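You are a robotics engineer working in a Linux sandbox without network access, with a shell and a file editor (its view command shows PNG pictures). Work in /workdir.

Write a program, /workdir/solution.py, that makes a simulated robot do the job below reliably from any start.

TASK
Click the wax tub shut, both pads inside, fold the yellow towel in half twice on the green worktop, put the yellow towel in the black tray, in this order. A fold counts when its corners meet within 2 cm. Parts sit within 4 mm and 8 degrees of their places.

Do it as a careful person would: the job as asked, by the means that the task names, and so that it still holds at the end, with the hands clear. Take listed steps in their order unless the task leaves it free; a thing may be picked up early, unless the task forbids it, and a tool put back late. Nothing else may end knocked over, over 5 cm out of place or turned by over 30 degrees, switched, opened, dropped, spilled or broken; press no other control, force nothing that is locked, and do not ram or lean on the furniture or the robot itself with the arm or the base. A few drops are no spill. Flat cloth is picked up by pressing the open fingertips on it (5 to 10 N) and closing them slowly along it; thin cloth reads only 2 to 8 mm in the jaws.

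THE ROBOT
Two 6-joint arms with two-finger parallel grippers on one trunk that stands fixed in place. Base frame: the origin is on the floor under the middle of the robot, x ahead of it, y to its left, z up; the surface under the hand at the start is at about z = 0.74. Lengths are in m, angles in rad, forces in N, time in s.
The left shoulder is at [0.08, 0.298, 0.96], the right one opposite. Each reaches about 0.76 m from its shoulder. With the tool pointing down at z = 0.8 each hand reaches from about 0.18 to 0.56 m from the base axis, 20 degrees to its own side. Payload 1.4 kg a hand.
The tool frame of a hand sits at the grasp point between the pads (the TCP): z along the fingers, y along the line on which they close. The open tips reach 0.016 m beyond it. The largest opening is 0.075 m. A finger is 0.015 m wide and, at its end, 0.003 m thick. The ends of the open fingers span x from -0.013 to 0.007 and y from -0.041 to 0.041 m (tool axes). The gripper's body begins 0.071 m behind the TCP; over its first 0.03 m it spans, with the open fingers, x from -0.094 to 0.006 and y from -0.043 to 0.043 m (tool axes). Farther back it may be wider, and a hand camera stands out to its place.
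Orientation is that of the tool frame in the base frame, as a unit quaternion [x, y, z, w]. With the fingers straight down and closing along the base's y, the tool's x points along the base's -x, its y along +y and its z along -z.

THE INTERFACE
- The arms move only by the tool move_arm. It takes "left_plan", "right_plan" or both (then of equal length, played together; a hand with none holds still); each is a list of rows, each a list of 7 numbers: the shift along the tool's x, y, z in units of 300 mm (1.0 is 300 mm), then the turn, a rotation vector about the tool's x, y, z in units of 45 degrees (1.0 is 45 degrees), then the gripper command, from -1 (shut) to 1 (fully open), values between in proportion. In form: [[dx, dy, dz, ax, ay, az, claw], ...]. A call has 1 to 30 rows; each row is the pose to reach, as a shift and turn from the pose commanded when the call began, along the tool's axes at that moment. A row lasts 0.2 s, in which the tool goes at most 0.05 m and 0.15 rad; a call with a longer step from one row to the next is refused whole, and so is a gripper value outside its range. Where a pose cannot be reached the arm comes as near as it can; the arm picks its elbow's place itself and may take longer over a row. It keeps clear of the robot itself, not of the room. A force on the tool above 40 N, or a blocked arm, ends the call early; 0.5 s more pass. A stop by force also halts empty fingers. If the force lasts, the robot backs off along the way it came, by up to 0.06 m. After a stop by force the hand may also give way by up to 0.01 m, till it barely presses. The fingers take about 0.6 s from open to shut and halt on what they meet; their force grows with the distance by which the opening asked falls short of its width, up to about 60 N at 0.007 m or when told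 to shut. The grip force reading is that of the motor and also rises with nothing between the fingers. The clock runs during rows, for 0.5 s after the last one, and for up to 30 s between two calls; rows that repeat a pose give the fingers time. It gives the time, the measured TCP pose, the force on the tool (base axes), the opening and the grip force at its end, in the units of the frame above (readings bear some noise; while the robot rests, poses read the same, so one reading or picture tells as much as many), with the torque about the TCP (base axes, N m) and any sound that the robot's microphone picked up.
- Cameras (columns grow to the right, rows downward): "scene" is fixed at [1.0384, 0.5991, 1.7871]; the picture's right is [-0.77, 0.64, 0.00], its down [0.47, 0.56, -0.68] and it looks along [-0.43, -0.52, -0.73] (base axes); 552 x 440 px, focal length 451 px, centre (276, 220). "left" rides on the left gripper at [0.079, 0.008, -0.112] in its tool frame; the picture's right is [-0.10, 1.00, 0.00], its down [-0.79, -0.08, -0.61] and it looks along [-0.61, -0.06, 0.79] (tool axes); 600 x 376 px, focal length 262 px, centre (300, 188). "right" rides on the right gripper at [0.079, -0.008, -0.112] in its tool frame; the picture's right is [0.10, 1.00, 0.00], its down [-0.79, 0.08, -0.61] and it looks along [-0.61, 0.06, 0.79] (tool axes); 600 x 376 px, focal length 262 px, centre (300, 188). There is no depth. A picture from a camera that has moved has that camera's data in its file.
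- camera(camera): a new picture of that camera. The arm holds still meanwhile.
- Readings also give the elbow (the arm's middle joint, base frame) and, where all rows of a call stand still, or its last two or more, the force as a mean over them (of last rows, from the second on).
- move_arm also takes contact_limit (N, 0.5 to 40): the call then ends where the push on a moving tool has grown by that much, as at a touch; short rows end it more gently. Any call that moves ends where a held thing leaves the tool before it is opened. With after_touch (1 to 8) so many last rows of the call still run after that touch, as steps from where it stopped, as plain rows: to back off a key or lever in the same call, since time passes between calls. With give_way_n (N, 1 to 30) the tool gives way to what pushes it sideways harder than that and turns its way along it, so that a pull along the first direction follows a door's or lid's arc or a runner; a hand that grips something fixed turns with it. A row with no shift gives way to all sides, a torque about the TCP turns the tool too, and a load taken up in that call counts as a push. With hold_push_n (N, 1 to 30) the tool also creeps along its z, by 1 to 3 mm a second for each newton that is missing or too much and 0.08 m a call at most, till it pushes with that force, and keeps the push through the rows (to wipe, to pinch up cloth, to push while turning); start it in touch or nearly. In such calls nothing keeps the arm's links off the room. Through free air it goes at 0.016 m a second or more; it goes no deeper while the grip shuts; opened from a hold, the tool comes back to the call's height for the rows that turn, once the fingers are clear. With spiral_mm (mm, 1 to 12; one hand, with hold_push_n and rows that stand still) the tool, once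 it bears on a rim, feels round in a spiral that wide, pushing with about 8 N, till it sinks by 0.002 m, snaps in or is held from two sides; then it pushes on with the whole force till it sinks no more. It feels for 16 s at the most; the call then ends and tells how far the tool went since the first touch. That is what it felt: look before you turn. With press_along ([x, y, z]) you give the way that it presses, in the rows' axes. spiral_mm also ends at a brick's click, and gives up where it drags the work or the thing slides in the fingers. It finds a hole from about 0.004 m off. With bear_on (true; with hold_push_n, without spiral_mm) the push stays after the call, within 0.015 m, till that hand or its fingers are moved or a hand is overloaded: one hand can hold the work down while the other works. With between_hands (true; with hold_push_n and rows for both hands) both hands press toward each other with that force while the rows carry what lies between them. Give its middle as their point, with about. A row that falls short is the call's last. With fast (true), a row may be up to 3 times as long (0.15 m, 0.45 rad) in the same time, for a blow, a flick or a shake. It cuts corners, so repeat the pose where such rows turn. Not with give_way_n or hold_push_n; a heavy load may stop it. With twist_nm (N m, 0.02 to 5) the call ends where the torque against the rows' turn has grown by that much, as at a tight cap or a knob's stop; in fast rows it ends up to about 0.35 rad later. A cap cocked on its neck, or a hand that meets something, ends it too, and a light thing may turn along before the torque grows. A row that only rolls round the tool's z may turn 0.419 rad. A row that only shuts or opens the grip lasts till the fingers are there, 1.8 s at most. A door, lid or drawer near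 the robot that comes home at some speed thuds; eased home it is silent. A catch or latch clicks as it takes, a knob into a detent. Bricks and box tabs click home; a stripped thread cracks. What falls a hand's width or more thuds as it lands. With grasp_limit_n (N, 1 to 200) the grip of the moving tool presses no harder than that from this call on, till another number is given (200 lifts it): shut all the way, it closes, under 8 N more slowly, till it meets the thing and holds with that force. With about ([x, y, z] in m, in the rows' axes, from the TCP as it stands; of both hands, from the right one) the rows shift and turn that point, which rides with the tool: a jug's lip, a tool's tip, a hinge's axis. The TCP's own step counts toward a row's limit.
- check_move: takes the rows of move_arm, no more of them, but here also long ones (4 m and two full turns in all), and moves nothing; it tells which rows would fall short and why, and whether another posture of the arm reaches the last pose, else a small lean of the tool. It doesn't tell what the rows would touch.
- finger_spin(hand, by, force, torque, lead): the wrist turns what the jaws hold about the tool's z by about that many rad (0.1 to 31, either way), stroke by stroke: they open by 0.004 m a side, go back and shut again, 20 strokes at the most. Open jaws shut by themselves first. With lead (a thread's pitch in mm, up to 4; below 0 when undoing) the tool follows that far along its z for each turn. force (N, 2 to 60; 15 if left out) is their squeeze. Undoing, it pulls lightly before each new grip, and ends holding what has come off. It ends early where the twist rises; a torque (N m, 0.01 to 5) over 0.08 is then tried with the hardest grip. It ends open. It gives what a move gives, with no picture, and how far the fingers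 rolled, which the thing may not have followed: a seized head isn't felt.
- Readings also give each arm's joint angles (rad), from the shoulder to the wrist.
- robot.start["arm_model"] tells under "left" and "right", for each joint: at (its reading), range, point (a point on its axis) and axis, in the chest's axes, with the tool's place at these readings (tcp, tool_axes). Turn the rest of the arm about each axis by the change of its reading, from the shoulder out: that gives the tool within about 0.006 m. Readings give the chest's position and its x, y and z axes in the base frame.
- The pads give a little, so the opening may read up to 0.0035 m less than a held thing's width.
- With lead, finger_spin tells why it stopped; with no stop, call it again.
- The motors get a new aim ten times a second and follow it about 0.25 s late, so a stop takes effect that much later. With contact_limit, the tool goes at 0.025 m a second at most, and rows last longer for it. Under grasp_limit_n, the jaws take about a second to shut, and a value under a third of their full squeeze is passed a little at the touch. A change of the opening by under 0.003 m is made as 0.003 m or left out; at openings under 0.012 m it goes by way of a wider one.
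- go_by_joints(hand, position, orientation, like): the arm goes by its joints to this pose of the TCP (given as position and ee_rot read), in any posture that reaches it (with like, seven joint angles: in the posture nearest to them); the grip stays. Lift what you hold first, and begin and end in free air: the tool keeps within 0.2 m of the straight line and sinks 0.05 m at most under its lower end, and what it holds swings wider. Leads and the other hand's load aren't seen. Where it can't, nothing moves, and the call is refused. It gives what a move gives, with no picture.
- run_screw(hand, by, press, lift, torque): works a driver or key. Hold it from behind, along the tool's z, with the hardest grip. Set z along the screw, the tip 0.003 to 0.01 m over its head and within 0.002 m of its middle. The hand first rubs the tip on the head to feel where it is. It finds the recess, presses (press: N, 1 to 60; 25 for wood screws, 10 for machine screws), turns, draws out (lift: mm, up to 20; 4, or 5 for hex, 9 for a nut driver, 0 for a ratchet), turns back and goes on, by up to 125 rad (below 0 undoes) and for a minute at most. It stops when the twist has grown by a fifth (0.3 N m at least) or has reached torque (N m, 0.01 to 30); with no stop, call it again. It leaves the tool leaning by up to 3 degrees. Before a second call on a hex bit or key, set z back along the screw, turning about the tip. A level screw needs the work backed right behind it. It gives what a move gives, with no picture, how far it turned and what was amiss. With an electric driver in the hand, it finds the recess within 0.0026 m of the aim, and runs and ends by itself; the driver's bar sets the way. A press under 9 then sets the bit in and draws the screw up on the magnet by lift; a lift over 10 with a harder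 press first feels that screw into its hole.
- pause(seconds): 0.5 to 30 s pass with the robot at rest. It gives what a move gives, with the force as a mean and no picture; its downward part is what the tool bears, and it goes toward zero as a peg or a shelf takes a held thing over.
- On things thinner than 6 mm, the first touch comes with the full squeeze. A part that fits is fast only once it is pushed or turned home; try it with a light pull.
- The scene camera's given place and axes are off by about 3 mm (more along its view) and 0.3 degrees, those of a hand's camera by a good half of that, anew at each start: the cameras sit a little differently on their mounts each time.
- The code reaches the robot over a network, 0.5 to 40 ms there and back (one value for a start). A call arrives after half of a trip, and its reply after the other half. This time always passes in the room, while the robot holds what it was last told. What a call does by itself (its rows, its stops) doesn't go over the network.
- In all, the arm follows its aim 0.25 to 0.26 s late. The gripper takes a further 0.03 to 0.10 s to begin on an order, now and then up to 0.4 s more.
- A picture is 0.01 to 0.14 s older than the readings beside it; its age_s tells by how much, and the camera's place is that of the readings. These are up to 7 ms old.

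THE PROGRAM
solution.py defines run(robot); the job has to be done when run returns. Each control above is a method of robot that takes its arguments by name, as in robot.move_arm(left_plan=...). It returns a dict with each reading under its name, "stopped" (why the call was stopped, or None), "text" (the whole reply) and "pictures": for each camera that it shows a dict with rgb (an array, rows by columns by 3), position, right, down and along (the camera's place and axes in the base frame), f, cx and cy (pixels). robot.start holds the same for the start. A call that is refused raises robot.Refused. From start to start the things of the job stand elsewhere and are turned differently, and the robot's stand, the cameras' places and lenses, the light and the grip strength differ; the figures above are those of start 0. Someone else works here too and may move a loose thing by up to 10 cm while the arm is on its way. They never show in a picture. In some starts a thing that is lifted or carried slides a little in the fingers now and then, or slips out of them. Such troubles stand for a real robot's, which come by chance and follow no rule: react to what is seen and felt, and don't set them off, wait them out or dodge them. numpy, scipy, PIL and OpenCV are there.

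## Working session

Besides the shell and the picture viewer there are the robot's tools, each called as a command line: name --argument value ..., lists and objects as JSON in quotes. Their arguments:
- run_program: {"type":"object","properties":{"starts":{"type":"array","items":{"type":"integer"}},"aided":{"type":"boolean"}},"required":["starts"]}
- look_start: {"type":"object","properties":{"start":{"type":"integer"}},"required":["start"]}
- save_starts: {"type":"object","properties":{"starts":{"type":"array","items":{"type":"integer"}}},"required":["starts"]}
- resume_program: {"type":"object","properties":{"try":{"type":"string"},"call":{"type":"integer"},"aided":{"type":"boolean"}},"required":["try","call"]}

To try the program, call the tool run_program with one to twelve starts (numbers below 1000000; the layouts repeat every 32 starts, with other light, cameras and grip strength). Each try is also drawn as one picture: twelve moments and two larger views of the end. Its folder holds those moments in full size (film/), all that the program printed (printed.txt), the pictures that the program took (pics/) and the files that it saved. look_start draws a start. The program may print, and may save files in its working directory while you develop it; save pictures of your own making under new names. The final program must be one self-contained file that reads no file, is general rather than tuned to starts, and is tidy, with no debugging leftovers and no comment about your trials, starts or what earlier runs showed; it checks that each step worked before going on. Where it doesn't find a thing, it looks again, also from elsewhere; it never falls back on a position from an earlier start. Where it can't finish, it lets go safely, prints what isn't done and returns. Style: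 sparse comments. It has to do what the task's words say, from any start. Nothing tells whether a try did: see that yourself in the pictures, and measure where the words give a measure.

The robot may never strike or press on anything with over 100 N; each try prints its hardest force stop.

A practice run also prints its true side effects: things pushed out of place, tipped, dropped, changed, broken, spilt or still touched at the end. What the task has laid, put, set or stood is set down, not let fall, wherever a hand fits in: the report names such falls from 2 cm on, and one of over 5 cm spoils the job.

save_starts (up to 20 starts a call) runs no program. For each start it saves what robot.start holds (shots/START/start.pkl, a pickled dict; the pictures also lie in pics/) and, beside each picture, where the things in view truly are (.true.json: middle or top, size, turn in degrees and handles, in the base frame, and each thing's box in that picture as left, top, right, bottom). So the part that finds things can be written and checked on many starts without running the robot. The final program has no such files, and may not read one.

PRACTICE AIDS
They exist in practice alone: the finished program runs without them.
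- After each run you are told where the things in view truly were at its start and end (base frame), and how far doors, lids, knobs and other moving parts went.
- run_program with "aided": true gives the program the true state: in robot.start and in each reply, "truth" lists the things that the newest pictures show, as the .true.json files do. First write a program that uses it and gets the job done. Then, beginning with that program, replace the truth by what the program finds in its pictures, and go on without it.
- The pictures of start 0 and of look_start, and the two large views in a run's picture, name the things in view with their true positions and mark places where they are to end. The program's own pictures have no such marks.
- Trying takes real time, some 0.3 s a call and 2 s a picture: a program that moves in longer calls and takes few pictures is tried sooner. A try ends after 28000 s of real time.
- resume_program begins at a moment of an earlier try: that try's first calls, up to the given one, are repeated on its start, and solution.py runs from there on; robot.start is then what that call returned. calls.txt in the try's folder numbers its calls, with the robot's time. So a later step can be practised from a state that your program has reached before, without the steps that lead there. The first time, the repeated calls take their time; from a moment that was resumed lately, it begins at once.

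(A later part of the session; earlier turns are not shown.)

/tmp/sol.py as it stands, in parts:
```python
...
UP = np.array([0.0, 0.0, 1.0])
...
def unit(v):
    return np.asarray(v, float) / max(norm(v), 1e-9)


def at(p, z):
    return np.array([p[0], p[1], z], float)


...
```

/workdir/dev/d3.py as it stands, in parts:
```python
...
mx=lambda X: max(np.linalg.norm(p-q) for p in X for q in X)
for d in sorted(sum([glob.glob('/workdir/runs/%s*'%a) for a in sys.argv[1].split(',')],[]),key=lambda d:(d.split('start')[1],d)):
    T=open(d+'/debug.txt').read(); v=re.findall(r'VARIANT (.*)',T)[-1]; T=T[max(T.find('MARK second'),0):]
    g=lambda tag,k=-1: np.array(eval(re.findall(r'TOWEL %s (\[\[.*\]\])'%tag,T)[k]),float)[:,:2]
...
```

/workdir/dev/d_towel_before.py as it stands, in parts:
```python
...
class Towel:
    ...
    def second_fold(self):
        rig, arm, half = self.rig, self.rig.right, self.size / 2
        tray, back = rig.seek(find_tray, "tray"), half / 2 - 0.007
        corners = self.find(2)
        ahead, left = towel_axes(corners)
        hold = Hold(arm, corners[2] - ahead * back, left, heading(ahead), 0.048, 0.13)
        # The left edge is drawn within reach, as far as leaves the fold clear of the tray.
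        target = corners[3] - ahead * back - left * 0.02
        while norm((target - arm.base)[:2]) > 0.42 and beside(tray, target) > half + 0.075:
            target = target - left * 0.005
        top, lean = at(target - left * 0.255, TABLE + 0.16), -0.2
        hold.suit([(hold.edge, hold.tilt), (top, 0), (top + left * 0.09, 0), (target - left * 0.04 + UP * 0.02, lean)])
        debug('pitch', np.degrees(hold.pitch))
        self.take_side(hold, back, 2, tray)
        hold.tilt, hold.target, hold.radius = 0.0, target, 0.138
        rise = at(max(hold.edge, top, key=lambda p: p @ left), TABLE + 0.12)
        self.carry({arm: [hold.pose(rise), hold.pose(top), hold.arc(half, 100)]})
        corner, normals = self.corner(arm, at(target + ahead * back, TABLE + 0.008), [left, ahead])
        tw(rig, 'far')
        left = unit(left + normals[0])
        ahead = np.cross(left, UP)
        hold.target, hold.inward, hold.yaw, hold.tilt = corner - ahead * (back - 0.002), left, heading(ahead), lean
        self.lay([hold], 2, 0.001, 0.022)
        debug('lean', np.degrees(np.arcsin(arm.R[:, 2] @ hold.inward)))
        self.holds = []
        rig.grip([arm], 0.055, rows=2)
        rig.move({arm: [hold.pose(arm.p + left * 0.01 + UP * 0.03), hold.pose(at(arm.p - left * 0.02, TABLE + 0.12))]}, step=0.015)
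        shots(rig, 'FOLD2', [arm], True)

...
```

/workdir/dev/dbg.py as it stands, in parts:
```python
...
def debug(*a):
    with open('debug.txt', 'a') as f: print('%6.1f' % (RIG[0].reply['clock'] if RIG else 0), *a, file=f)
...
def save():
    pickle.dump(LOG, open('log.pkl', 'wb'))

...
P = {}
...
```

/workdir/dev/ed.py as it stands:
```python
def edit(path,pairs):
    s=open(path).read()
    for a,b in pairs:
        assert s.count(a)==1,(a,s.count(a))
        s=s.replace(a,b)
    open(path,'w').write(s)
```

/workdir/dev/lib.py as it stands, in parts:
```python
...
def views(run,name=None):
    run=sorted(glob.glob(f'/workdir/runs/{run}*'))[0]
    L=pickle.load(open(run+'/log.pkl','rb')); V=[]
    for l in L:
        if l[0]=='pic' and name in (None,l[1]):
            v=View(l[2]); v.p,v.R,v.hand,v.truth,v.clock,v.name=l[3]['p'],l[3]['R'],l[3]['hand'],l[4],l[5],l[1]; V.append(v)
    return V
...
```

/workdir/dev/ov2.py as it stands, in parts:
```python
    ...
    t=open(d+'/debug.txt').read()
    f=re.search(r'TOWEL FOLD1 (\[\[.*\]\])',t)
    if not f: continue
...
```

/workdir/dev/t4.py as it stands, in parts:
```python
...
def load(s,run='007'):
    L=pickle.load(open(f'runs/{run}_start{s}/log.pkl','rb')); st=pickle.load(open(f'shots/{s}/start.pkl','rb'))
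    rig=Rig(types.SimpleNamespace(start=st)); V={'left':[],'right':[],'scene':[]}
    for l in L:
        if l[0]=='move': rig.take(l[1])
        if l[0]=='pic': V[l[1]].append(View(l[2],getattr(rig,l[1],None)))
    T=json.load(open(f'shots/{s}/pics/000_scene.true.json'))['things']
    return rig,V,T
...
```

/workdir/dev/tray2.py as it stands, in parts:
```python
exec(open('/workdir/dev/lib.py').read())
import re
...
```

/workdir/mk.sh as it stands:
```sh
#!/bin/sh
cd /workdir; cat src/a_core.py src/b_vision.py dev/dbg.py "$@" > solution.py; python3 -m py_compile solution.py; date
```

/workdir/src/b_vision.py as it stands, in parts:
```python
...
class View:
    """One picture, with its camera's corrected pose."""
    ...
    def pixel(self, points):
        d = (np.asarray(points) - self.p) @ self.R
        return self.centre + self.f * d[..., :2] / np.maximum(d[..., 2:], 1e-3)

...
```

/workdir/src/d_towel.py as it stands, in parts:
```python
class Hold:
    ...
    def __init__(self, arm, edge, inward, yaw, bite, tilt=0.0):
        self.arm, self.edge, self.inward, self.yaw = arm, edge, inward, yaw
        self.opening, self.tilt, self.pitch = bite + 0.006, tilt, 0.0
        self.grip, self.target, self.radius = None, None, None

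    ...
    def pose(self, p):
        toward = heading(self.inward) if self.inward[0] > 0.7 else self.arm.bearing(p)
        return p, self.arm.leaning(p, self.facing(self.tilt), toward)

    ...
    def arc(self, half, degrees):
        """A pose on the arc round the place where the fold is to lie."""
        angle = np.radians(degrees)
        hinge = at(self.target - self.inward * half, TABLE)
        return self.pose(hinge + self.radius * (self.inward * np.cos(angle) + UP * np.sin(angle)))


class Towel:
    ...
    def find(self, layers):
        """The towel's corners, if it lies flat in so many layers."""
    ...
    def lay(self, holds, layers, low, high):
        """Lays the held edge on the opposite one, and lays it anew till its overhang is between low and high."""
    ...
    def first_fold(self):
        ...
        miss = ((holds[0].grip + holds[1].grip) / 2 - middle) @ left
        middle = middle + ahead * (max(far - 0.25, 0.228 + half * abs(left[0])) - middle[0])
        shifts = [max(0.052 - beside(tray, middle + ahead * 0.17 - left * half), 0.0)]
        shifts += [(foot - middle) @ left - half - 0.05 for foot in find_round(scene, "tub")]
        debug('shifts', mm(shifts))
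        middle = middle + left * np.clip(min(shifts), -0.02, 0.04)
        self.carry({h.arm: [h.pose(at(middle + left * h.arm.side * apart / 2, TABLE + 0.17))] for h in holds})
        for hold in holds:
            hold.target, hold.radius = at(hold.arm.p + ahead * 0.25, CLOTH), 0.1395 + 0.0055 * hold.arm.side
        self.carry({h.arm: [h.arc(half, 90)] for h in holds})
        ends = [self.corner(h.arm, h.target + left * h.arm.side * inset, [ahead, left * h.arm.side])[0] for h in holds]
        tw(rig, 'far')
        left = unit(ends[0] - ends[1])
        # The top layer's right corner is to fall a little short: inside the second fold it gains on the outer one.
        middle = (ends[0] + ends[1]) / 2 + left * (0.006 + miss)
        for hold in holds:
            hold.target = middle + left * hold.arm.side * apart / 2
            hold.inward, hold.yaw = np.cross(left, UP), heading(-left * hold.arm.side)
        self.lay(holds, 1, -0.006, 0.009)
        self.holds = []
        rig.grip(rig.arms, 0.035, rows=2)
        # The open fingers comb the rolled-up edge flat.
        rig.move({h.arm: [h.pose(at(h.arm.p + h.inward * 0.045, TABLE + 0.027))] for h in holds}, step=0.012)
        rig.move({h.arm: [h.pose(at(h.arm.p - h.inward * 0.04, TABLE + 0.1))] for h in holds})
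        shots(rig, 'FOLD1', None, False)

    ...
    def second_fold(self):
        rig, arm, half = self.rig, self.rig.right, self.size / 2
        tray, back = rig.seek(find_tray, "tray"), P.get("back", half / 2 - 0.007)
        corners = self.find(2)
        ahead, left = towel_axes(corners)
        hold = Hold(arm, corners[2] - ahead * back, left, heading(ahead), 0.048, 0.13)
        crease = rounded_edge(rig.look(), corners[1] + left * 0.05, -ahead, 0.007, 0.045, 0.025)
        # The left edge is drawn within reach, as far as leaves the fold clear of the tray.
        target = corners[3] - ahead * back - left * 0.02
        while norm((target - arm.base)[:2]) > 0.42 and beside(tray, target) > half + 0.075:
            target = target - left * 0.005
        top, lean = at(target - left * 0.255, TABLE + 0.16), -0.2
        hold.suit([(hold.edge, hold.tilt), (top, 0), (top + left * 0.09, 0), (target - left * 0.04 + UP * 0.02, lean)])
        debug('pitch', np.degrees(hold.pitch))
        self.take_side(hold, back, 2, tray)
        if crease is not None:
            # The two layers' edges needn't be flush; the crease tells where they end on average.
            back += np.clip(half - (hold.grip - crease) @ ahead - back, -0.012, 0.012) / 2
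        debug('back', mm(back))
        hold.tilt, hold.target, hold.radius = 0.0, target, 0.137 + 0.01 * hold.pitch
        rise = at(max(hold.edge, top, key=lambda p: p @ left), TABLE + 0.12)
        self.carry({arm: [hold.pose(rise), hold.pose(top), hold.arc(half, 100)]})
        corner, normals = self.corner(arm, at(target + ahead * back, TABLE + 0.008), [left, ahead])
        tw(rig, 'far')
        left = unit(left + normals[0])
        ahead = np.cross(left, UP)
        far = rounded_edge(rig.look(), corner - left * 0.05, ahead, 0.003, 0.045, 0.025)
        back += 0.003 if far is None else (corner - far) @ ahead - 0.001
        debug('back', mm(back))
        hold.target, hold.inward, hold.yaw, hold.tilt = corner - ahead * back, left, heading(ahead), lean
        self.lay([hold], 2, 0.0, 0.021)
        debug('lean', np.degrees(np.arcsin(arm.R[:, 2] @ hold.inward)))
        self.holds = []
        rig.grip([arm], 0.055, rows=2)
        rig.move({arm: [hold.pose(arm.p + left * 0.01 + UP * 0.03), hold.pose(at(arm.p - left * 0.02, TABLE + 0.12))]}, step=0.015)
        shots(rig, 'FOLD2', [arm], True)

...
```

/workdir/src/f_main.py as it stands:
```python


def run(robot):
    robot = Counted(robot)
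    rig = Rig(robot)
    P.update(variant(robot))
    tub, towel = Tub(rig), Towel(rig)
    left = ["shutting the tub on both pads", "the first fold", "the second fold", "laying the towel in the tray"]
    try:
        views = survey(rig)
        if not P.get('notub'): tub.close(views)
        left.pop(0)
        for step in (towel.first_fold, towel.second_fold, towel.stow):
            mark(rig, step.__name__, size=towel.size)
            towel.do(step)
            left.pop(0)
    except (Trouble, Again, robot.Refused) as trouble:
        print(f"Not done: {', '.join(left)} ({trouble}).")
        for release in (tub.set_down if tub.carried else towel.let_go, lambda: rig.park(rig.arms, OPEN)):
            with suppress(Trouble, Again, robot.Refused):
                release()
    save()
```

View /workdir/dev/v.png

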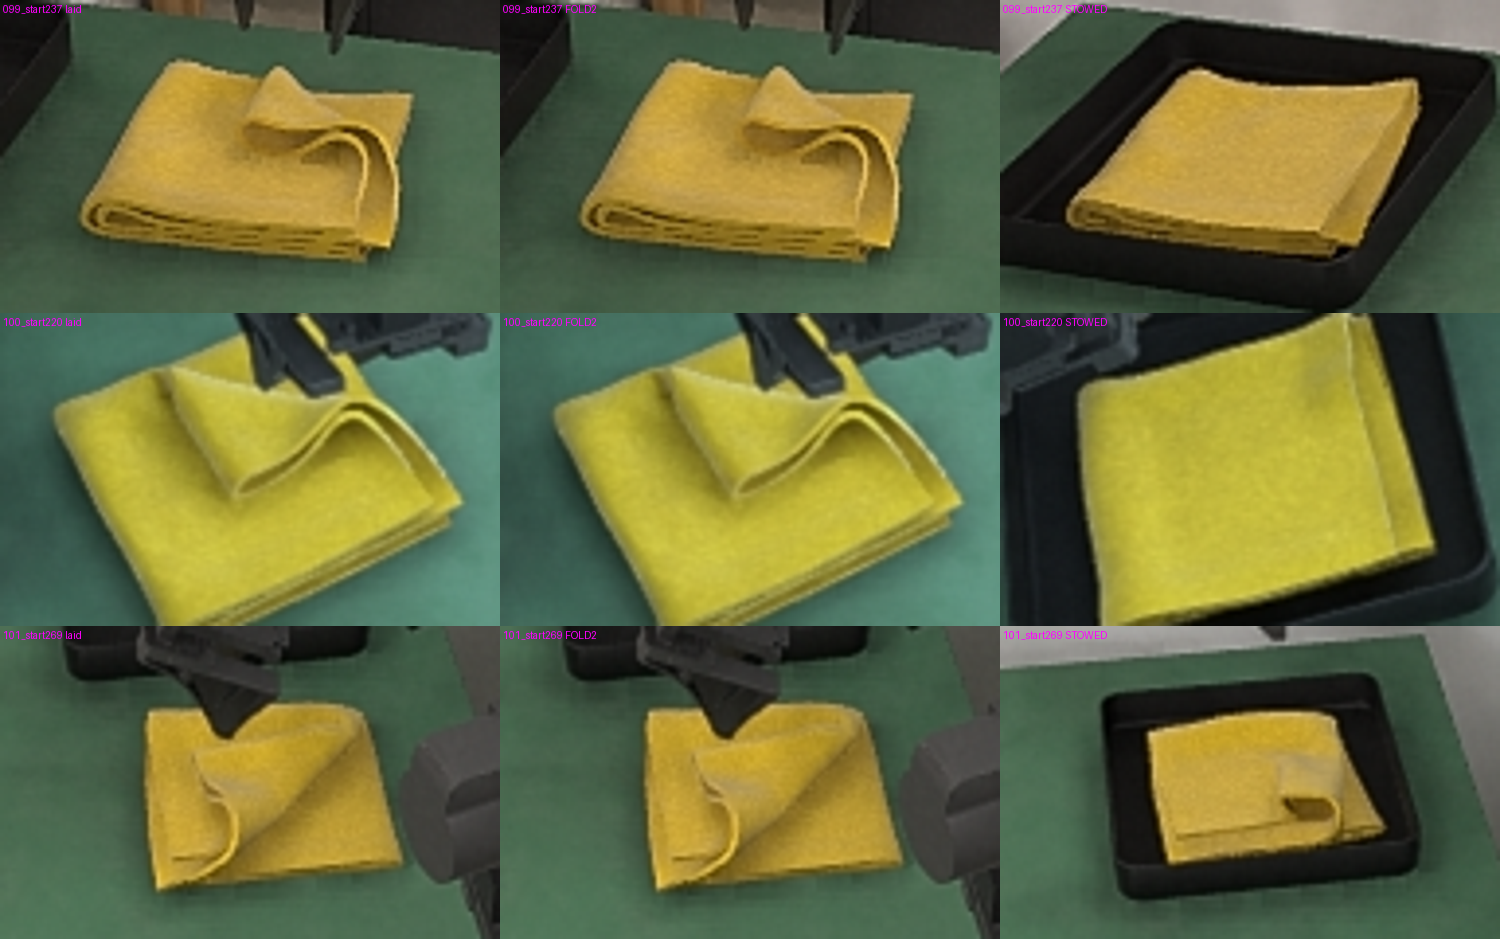

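```bash
cd /workdir && python3 - <<'EOF'
exec(open('dev/ed.py').read())
edit('src/d_towel.py',[('"tray"), P.get("back", half / 2 - 0.007)','"tray"), half / 2 - 0.007')])
EOF
cat > dev/rect1.py <<'EOF'
exec(open('/workdir/dev/lib.py').read())
import re
from PIL import Image, ImageDraw
ims=[]
for a in sys.argv[1].split(','):
    d=glob.glob('/workdir/runs/%s*'%a)[0]
    L=pickle.load(open(d+'/log.pkl','rb')); txt=open(d+'/debug.txt').read(); txt=txt[:txt.find('MARK second')]
    t=float(re.findall(r'^ *(\S+) +FOLD1[ |]',txt,re.M)[-1]); l=[e for e in L if e[0]=='pic' and e[1]=='right' and e[5]>=t-0.1][0]
    v=View(l[2]); v.p,v.R=l[3]['p'],l[3]['R']
    A,B,C,D=np.array(eval(re.findall(r'TOWEL FOLD1 (\[\[.*\]\])',txt)[-1]))/1000; left=unit(at(D-C,0)); ahead=np.cross(left,UP)
    X,Y=np.meshgrid(np.arange(.03,-.195,-.0004),np.arange(-.015,.075,.0004))
    uv=v.pixel(at(C,.75)+X[...,None]*ahead+Y[...,None]*left).astype(np.float32)
    im=cv2.remap(v.rgb,uv[...,0],uv[...,1],cv2.INTER_CUBIC); im=Image.fromarray(im.clip(0,255).astype(np.uint8)); dr=ImageDraw.Draw(im)
    for P_,c in ((B,(255,0,0)),(C,(0,0,255))):
        x,y=(.03-(P_-C)@ahead)/.0004,((P_-C)@left+.015)/.0004; dr.ellipse((x-2,y-2,x+2,y+2),fill=c)
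    dr.text((200,3),a+' b %.0f %.0f %.0f'%tuple(1000*np.array([(B-C)@ahead,(B-C)@left,B[2]-C[2]])),fill=(255,255,255)); ims.append(im)
n=3; w,h=ims[0].size
c=Image.new('RGB',(w*n,h*((len(ims)+n-1)//n)))
for k,i in enumerate(ims): c.paste(i,((k%n)*w,(k//n)*h))
c.save('/workdir/dev/v.png')
EOF
python3 dev/rect1.py 095_start237,098_start289,074_start200,095_start263,095_start236,075_start206,095_start215,098_start227,098_start226,095_start243,098_start295,098_start221,098_start269,075_start212,074_start199
```

```text
(no output)
```

View /workdir/dev/v.png

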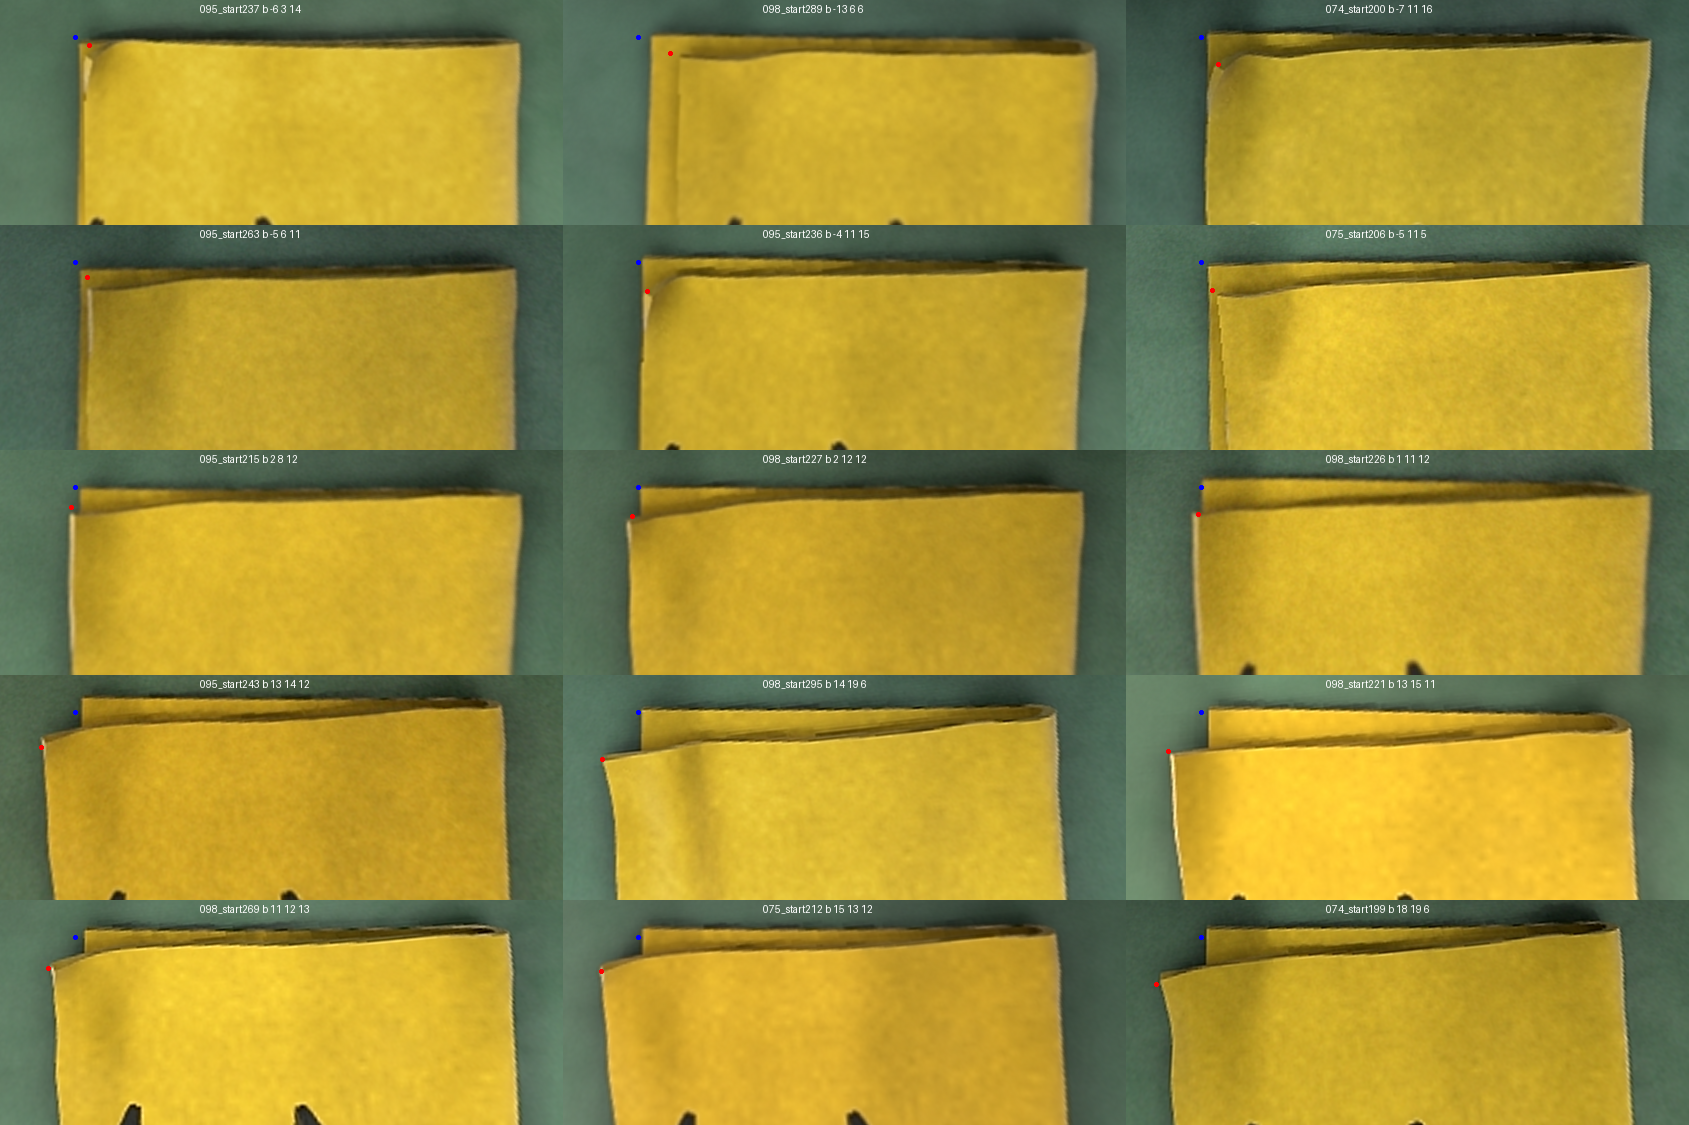

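```bash
cd /workdir && sed -e "s/ +FOLD1\[ |\]/ +laid[ |]/; s/TOWEL FOLD1/TOWEL laid/; s/e\[5\]>=t-0.1\]\[0\]/e[5]>=t-0.3][0]/" dev/rect1.py > dev/rect0.py; python3 dev/rect0.py 095_start237,098_start289,074_start200,095_start263,095_start236,075_start206,095_start215,098_start227,098_start226,095_start243,098_start295,098_start221,098_start269,075_start212,074_start199; for a in 095_start237 098_start289 074_start200 095_start263 095_start236 075_start206 095_start215 098_start227 098_start226 095_start243 098_start295 098_start221 098_start269 075_start212 074_start199; do sed -n '/MARK first/,/MARK second/p' runs/$a/debug.txt | grep -E "laid \|" | tail -1 | sed "s/.*| r/$a r/" | tr '\n' ' ';  sed -n '/MARK first/,/MARK second/p' runs/$a/debug.txt | grep -E "TOWEL (laid|FOLD1)" | tail -2 | sed 's/.*\], \(\[[^]]*\]\), \(\[[^]]*\]\), \[.*/\1\2/' | tr '\n' ' '; echo; done
```

```text
095_start237 r tip [453.  -84.  760.5] F [-4.8 -2.6  0.6] w 3.6 g 56 [454, -100, 761][498, -107, 745] [492, -104, 759][498, -107, 745] 
098_start289 r tip [ 506.4 -144.4  756.7] F [-3.7 -1.6  0.6] w 4.1 g 12 [510, -158, 759][584, -157, 745] [570, -153, 751][584, -157, 745] 
074_start200 r tip [ 460.2 -294.8  759.1] F [-3.3 -0.1  0.4] w 4.8 g 12 [463, -306, 759][513, -319, 745] [505, -309, 761][513, -319, 745] 
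095_start263 r tip [ 466.2 -289.3  757.5] F [-4.2 -1.3  1.2] w 4.7 g 8 [468, -306, 758][536, -304, 745] [530, -299, 756][536, -304, 745] 
095_start236 r tip [464.6 -91.4 759.4] F [-4.5 -2.7  1.2] w 5.3 g 7 [467, -100, 759][512, -110, 745] [507, -99, 760][512, -110, 745] 
075_start206 r tip [ 495.2 -216.1  753.1] F [-4.7 -0.8  0.8] w 2.9 g 22 [501, -232, 764][550, -239, 745] [550, -224, 750][557, -234, 745] 
095_start215 r tip [ 488.9 -143.1  758.9] F [-4.4 -1.7  1.3] w 4.2 g 18 [491, -157, 763][545, -158, 745] [545, -150, 756][545, -158, 744] 
098_start227 r tip [ 493.3 -287.9  757.1] F [-3.9 -0.6  1.2] w 4.0 g 16 [494, -301, 758][547, -308, 745] [547, -296, 757][547, -308, 745] 
098_start226 r tip [ 457.1 -202.1  759.2] F [-4.5 -0.7  0.8] w 4.0 g 50 [457, -215, 759][508, -222, 745] [508, -211, 757][508, -222, 745] 
095_start243 r tip [ 511.  -237.9  759.8] F [-4.8 -1.5  0.7] w 3.6 g 20 [514, -247, 759][562, -254, 745] [573, -238, 757][562, -254, 745] 
098_start295 r tip [ 482.8 -282.8  762.3] F [-4.4 -0.8  1.2] w 3.4 g 8 [480, -293, 760][533, -303, 745] [544, -282, 751][533, -303, 745] 
098_start221 r tip [470.3 -78.9 760.8] F [-4.7 -1.6  1.1] w 3.6 g 60 [474, -92, 762][520, -99, 745] [531, -82, 756][520, -99, 745] 
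098_start269 r tip [437.3 -81.7 759.9] F [-4.9 -2.1 -0.2] w 4.6 g 6 [438, -90, 758][487, -106, 745] [498, -94, 758][487, -106, 745] 
075_start212 r tip [ 462.3 -181.6  759.2] F [-5.2  0.2  1.6] w 3.0 g 53 [463, -191, 756][517, -197, 745] [529, -182, 756][516, -197, 744] 
074_start199 r tip [ 480.8 -288.   759.8] F [-3.9 -0.6  1. ] w 4.0 g 8 [480, -297, 757][535, -309, 745] [550, -288, 751][535, -309, 745] 
```

View /workdir/dev/v.png

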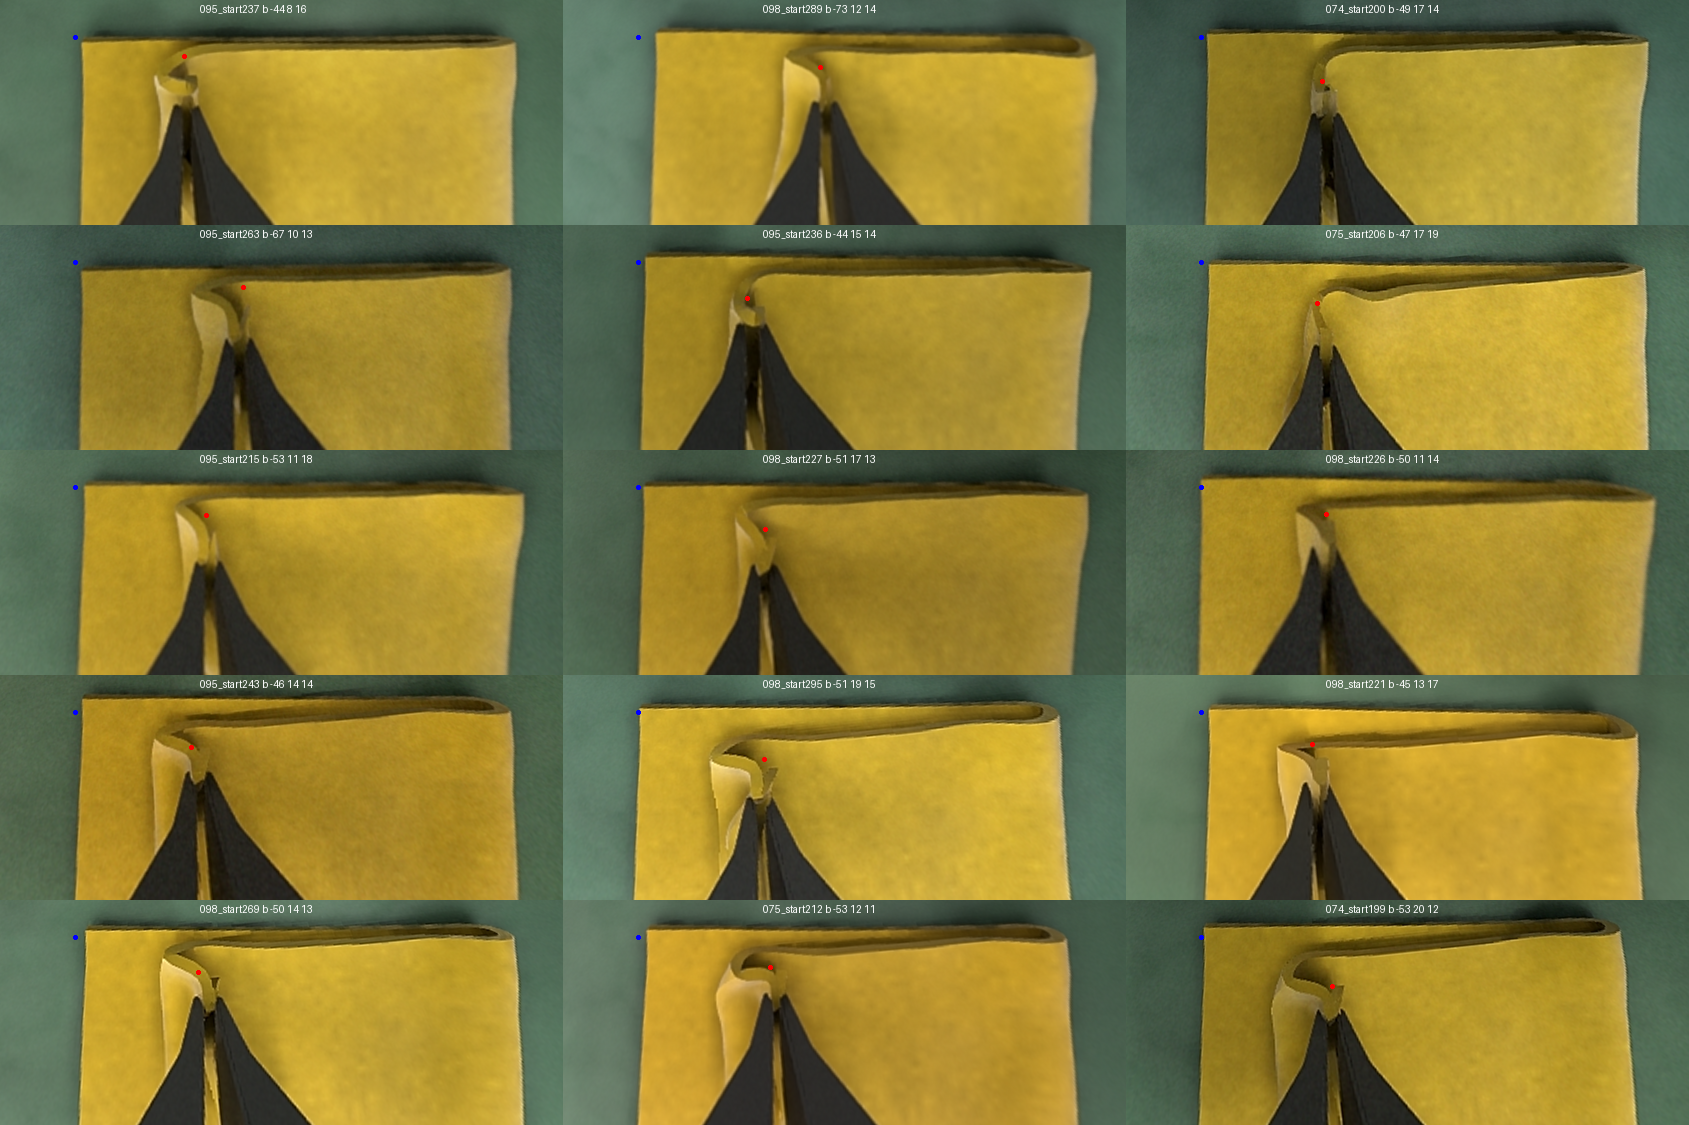

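```bash
cd /workdir && python3 - <<'EOF'
exec(open('dev/ed.py').read())
edit('src/d_towel.py',[
("self.grip, self.target, self.radius = None, None, None","self.grip, self.target, self.radius, self.flat = None, None, None, 0"),
("        return self.pose(hinge + self.radius * (self.inward","        return self.pose(hinge + self.radius * (1 - self.flat * max(np.sin(2 * angle) - 0.3, 0) / 0.7) * (self.inward"),
("CLOTH), 0.1395 + 0.0055 * hold.arm.side","CLOTH), P['r1'][hold.arm is rig.right]\n            hold.flat = P['k1']"),
("self.lay(holds, 1, -0.006, 0.009)","self.lay(holds, 1, *P['lim1'])"),
("0.0, target, 0.137 + 0.01 * hold.pitch","0.0, target, P['r2'] + 0.01 * hold.pitch\n        hold.flat = P['k2']"),
("self.lay([hold], 2, 0.0, 0.021)","self.lay([hold], 2, *P['lim2'])"),
("(0.006 + miss)","(P['sh'] + miss)"),
])
EOF
echo "{'all': dict(notub=1, r1=(.147,.141), k1=.15, lim1=(-.03,.03), r2=.137, k2=.1, lim2=(0,.021), sh=.006)}" > dev/variants.txt
./mk.sh src/c_tub.py src/d_towel.py src/e_survey.py src/f_main.py
```

```text
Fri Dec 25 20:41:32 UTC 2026
```

run_program --starts '[243,295,221,269,257,237,236,289]' --aided true

```text
start 243: the program ran to its end; ended at 111 s after 107 calls; force stops 0; side effects: none; picture: runs/102_start243/film.png
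truly, at the start (base frame, m): wax tub middle [0.488, 0.405, 0.772], turned 141.0 degrees; wax pad middle [0.659, 0.24, 0.748], turned 0.0 degrees; wax pad middle [0.575, 0.167, 0.748], turned 83.0 degrees; tub lid middle [0.394, 0.114, 0.747], turned 21.0 degrees; yellow towel middle [0.594, -0.083, 0.744], its own corners [[0.394, 0.059, 0.744], [0.442, -0.28, 0.743], [0.796, -0.234, 0.745], [0.744, 0.118, 0.744]], 98% lying open; green worktop top [0.652, -0.1, 0.74], turned -90.0 degrees; black tray top [0.51, -0.45, 0.744], turned -90.0 degrees
truly, at the end (base frame, m): wax tub middle [0.488, 0.405, 0.772], turned 141.0 degrees; wax pad middle [0.659, 0.24, 0.748], turned 0.0 degrees; wax pad middle [0.575, 0.167, 0.748], turned 83.0 degrees; tub lid middle [0.394, 0.114, 0.747], turned 21.0 degrees; yellow towel middle [0.511, -0.445, 0.756], its own corners [[0.588, -0.351, 0.752], [0.589, -0.35, 0.758], [0.595, -0.364, 0.764], [0.589, -0.352, 0.747]], 26% lying open; green worktop top [0.652, -0.1, 0.74], turned -90.0 degrees; black tray top [0.51, -0.45, 0.744], turned -90.0 degrees; black tray middle [0.51, -0.45, 0.76], turned -90.0 degrees

start 295: the program ran to its end; ended at 108 s after 101 calls; force stops 0; side effects: none; picture: runs/102_start295/film.png
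truly, at the start (base frame, m): wax tub middle [0.348, 0.074, 0.772], turned -9.0 degrees; wax pad middle [0.602, 0.16, 0.748], turned -11.0 degrees; wax pad middle [0.492, 0.323, 0.748], turned -154.0 degrees; tub lid middle [0.326, 0.177, 0.747], turned -41.0 degrees; yellow towel middle [0.472, -0.128, 0.744], its own corners [[0.272, 0.014, 0.744], [0.32, -0.326, 0.743], [0.674, -0.278, 0.745], [0.621, 0.073, 0.744]], 98% lying open; green worktop top [0.602, -0.15, 0.74], turned -90.0 degrees; black tray top [0.46, -0.5, 0.744], turned -90.0 degrees
truly, at the end (base frame, m): wax tub middle [0.348, 0.074, 0.772], turned -9.0 degrees; wax pad middle [0.602, 0.16, 0.748], turned -11.0 degrees; wax pad middle [0.492, 0.323, 0.748], turned -154.0 degrees; tub lid middle [0.326, 0.177, 0.747], turned -41.0 degrees; yellow towel middle [0.462, -0.488, 0.756], its own corners [[0.537, -0.394, 0.752], [0.535, -0.391, 0.757], [0.538, -0.398, 0.764], [0.542, -0.395, 0.747]], 26% lying open; green worktop top [0.602, -0.15, 0.74], turned -90.0 degrees; black tray top [0.46, -0.5, 0.744], turned -90.0 degrees; black tray middle [0.46, -0.5, 0.76], turned -90.0 degrees

start 221: the program ran to its end; ended at 110 s after 104 calls; force stops 0; side effects: none; picture: runs/102_start221/film.png
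truly, at the start (base frame, m): wax tub middle [0.272, 0.275, 0.772], turned 92.0 degrees; wax pad middle [0.361, 0.343, 0.748], turned -69.0 degrees; wax pad middle [0.405, 0.44, 0.748], turned 161.0 degrees; tub lid middle [0.303, 0.457, 0.747], turned -2.0 degrees; yellow towel middle [0.467, 0.083, 0.744], its own corners [[0.27, 0.229, 0.744], [0.311, -0.111, 0.743], [0.666, -0.072, 0.745], [0.621, 0.281, 0.744]], 98% lying open; green worktop top [0.502, 0.05, 0.74], turned -90.0 degrees; black tray top [0.36, -0.3, 0.744], turned -90.0 degrees; black tray middle [0.36, -0.3, 0.76], turned -90.0 degrees
truly, at the end (base frame, m): wax tub middle [0.272, 0.275, 0.772], turned 92.0 degrees; wax pad middle [0.361, 0.343, 0.748], turned -69.0 degrees; wax pad middle [0.405, 0.44, 0.748], turned 161.0 degrees; tub lid middle [0.303, 0.457, 0.747], turned -2.0 degrees; yellow towel middle [0.362, -0.293, 0.756], its own corners [[0.44, -0.199, 0.752], [0.444, -0.202, 0.757], [0.452, -0.214, 0.763], [0.441, -0.201, 0.747]], 26% lying open; green worktop top [0.502, 0.05, 0.74], turned -90.0 degrees; black tray top [0.36, -0.3, 0.744], turned -90.0 degrees; black tray middle [0.36, -0.3, 0.76], turned -90.0 degrees

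start 269: the program ran to its end; ended at 121 s after 102 calls; force stops 0; side effects: none; picture: runs/102_start269/film.png
truly, at the start (base frame, m): wax tub middle [0.321, 0.298, 0.772], turned 103.0 degrees; wax pad middle [0.533, 0.477, 0.748], turned 91.0 degrees; wax pad middle [0.515, 0.34, 0.748], turned 45.0 degrees; tub lid middle [0.343, 0.492, 0.747], turned -7.0 degrees; yellow towel middle [0.552, 0.073, 0.744], its own corners [[0.38, 0.248, 0.744], [0.368, -0.095, 0.743], [0.725, -0.111, 0.745], [0.734, 0.245, 0.744]], 98% lying open; green worktop top [0.602, 0.05, 0.74], turned -90.0 degrees; black tray top [0.46, -0.3, 0.744], turned -90.0 degrees; black tray middle [0.46, -0.3, 0.76], turned -90.0 degrees
truly, at the end (base frame, m): wax tub middle [0.321, 0.298, 0.772], turned 103.0 degrees; wax pad middle [0.533, 0.477, 0.748], turned 91.0 degrees; wax pad middle [0.515, 0.34, 0.748], turned 45.0 degrees; tub lid middle [0.343, 0.492, 0.747], turned -7.0 degrees; yellow towel middle [0.455, -0.301, 0.757], its own corners [[0.529, -0.213, 0.753], [0.539, -0.209, 0.751], [0.552, -0.223, 0.759], [0.532, -0.21, 0.747]], 26% lying open; green worktop top [0.602, 0.05, 0.74], turned -90.0 degrees; black tray top [0.46, -0.3, 0.744], turned -90.0 degrees; black tray middle [0.46, -0.3, 0.76], turned -90.0 degrees

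start 257: the program ran to its end; ended at 126 s after 106 calls; force stops 0; side effects: none; picture: runs/102_start257/film.png
truly, at the start (base frame, m): wax tub middle [0.474, 0.49, 0.772], turned -164.0 degrees; wax pad middle [0.36, 0.364, 0.748], turned -97.0 degrees; wax pad middle [0.516, 0.244, 0.748], turned 112.0 degrees; tub lid middle [0.497, 0.383, 0.747], turned -170.0 degrees; yellow towel middle [0.548, 0.026, 0.744], its own corners [[0.344, 0.162, 0.744], [0.402, -0.176, 0.743], [0.754, -0.119, 0.745], [0.692, 0.231, 0.744]], 98% lying open; green worktop top [0.652, 0.0, 0.74], turned -90.0 degrees; black tray top [0.51, -0.35, 0.744], turned -90.0 degrees; black tray middle [0.51, -0.35, 0.76], turned -90.0 degrees
truly, at the end (base frame, m): wax tub middle [0.474, 0.49, 0.772], turned -164.0 degrees; wax pad middle [0.36, 0.364, 0.748], turned -97.0 degrees; wax pad middle [0.516, 0.244, 0.748], turned 112.0 degrees; tub lid middle [0.497, 0.383, 0.747], turned -170.0 degrees; yellow towel middle [0.509, -0.34, 0.756], its own corners [[0.584, -0.25, 0.752], [0.587, -0.246, 0.756], [0.597, -0.259, 0.764], [0.592, -0.251, 0.747]], 26% lying open; green worktop top [0.652, 0.0, 0.74], turned -90.0 degrees; black tray top [0.51, -0.35, 0.744], turned -90.0 degrees; black tray middle [0.51, -0.35, 0.76], turned -90.0 degrees

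start 237: the program ran to its end; ended at 117 s after 106 calls; force stops 0; side effects: none; picture: runs/102_start237/film.png
truly, at the start (base frame, m): wax tub middle [0.321, 0.298, 0.772], turned 103.0 degrees; wax pad middle [0.533, 0.477, 0.748], turned 91.0 degrees; wax pad middle [0.515, 0.34, 0.748], turned 45.0 degrees; tub lid middle [0.343, 0.492, 0.747], turned -7.0 degrees; yellow towel middle [0.552, 0.073, 0.744], its own corners [[0.38, 0.248, 0.744], [0.368, -0.095, 0.743], [0.725, -0.111, 0.745], [0.734, 0.245, 0.744]], 98% lying open; green worktop top [0.602, 0.05, 0.74], turned -90.0 degrees; black tray top [0.46, -0.3, 0.744], turned -90.0 degrees; black tray middle [0.46, -0.3, 0.76], turned -90.0 degrees
truly, at the end (base frame, m): wax tub middle [0.321, 0.298, 0.772], turned 103.0 degrees; wax pad middle [0.533, 0.477, 0.748], turned 91.0 degrees; wax pad middle [0.515, 0.34, 0.748], turned 45.0 degrees; tub lid middle [0.343, 0.492, 0.747], turned -7.0 degrees; yellow towel middle [0.46, -0.304, 0.756], its own corners [[0.533, -0.21, 0.753], [0.54, -0.209, 0.758], [0.548, -0.224, 0.764], [0.536, -0.208, 0.747]], 26% lying open; green worktop top [0.602, 0.05, 0.74], turned -90.0 degrees; black tray top [0.46, -0.3, 0.744], turned -90.0 degrees; black tray middle [0.46, -0.3, 0.76], turned -90.0 degrees

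start 236: the program ran to its end; ended at 119 s after 106 calls; force stops 0; side effects: none; picture: runs/102_start236/film.png
truly, at the start (base frame, m): wax tub middle [0.291, 0.423, 0.772], turned 179.0 degrees; wax pad middle [0.339, 0.567, 0.748], turned 116.0 degrees; wax pad middle [0.33, 0.327, 0.748], turned -132.0 degrees; tub lid middle [0.546, 0.355, 0.747], turned 164.0 degrees; yellow towel middle [0.479, 0.054, 0.744], its own corners [[0.289, 0.209, 0.744], [0.315, -0.134, 0.743], [0.671, -0.109, 0.745], [0.641, 0.245, 0.744]], 98% lying open; green worktop top [0.552, 0.05, 0.74], turned -90.0 degrees; black tray top [0.41, -0.3, 0.744], turned -90.0 degrees; black tray middle [0.41, -0.3, 0.76], turned -90.0 degrees
truly, at the end (base frame, m): wax tub middle [0.291, 0.423, 0.772], turned 179.0 degrees; wax pad middle [0.339, 0.567, 0.748], turned 116.0 degrees; wax pad middle [0.33, 0.327, 0.748], turned -132.0 degrees; tub lid middle [0.546, 0.355, 0.747], turned 164.0 degrees; yellow towel middle [0.407, -0.31, 0.756], its own corners [[0.478, -0.212, 0.753], [0.485, -0.223, 0.757], [0.499, -0.236, 0.758], [0.486, -0.21, 0.748]], 27% lying open; green worktop top [0.552, 0.05, 0.74], turned -90.0 degrees; black tray top [0.41, -0.3, 0.744], turned -90.0 degrees; black tray middle [0.41, -0.3, 0.76], turned -90.0 degrees

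start 289: the program ran to its end; ended at 127 s after 106 calls; force stops 0; side effects: none; picture: runs/102_start289/film.png
truly, at the start (base frame, m): wax tub middle [0.474, 0.49, 0.772], turned -164.0 degrees; wax pad middle [0.36, 0.364, 0.748], turned -97.0 degrees; wax pad middle [0.516, 0.244, 0.748], turned 112.0 degrees; tub lid middle [0.497, 0.383, 0.747], turned -170.0 degrees; yellow towel middle [0.548, 0.026, 0.744], its own corners [[0.344, 0.162, 0.744], [0.402, -0.176, 0.743], [0.754, -0.119, 0.745], [0.692, 0.231, 0.744]], 98% lying open; green worktop top [0.652, 0.0, 0.74], turned -90.0 degrees; black tray top [0.51, -0.35, 0.744], turned -90.0 degrees
truly, at the end (base frame, m): wax tub middle [0.474, 0.49, 0.772], turned -164.0 degrees; wax pad middle [0.36, 0.364, 0.748], turned -97.0 degrees; wax pad middle [0.516, 0.244, 0.748], turned 112.0 degrees; tub lid middle [0.497, 0.383, 0.747], turned -170.0 degrees; yellow towel middle [0.507, -0.349, 0.756], its own corners [[0.584, -0.25, 0.753], [0.588, -0.264, 0.758], [0.6, -0.282, 0.762], [0.588, -0.249, 0.748]], 26% lying open; green worktop top [0.652, 0.0, 0.74], turned -90.0 degrees; black tray top [0.51, -0.35, 0.744], turned -90.0 degrees; black tray middle [0.51, -0.35, 0.76], turned -90.0 degrees
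```

```bash
cd /workdir && python3 dev/d2.py 102; python3 dev/rect0.py 102_start243,102_start295,102_start221,102_start269,102_start257,102_start237,102_start236,102_start289; grep -h "overhang" runs/102*/debug.txt | grep -E "radius 14[17].0" | awk '{printf "%s%s ",substr($3,1,1),$4}'
```

```text
 221  -1   1  -4  15  15 -88  -1   4  -5 -13  14   3  11  -1 -13  19  20 14 
 236 -18   4  -8  13  18 -89  -5   2  -8 -13  21  -1  13 -13 -26  32  16 5 
 237  -4  -1  -4   8   9 -82   3   4   3 -10  13   4  12  -1 -16  21  16 10 
 243  -3   1  -2  12  13 -88  -3  -1   2 -11  14   0   6   2 -12  15   4 8 
 257 -20   5  -1  12  21 -92  -8  -3   6  -0  15  -5   5   5  -8  16  12 29 16 
 269  -4  -1  -7  12  14 -78   6  13   2 -11  19   7  20   1 -13  25  12 7 
 289  -4  -4 -10  11  15 -89  -0   8 -17 -30  31   0  12 -15 -33  36  16 21 11 
 295  -4  -0  -5  18  19 -90  -7  -7   2  -0   7  -7  -4   4  -3   8   0 14 
       a  ya   b  yb  m1 tip exB exC eyB eyC  m2 sxB sxC syB syC  mS pitch
      -7   1  -5  13  15 -87  -2   2  -2 -11  17   0   9  -2 -16  22  12
     7.0 2.9 2.9 2.7 3.6 4.4 4.4 6.0 7.2 8.7 6.7 4.3 6.6 7.1 9.0 8.5 6.3
l[0, r[2, l[-2, r[-11, l[-4, r[3, l[-1, r[-1, l[-9, r[1, l[-6, r[-10, l[1, r[1, l[1, r[-3, 
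```

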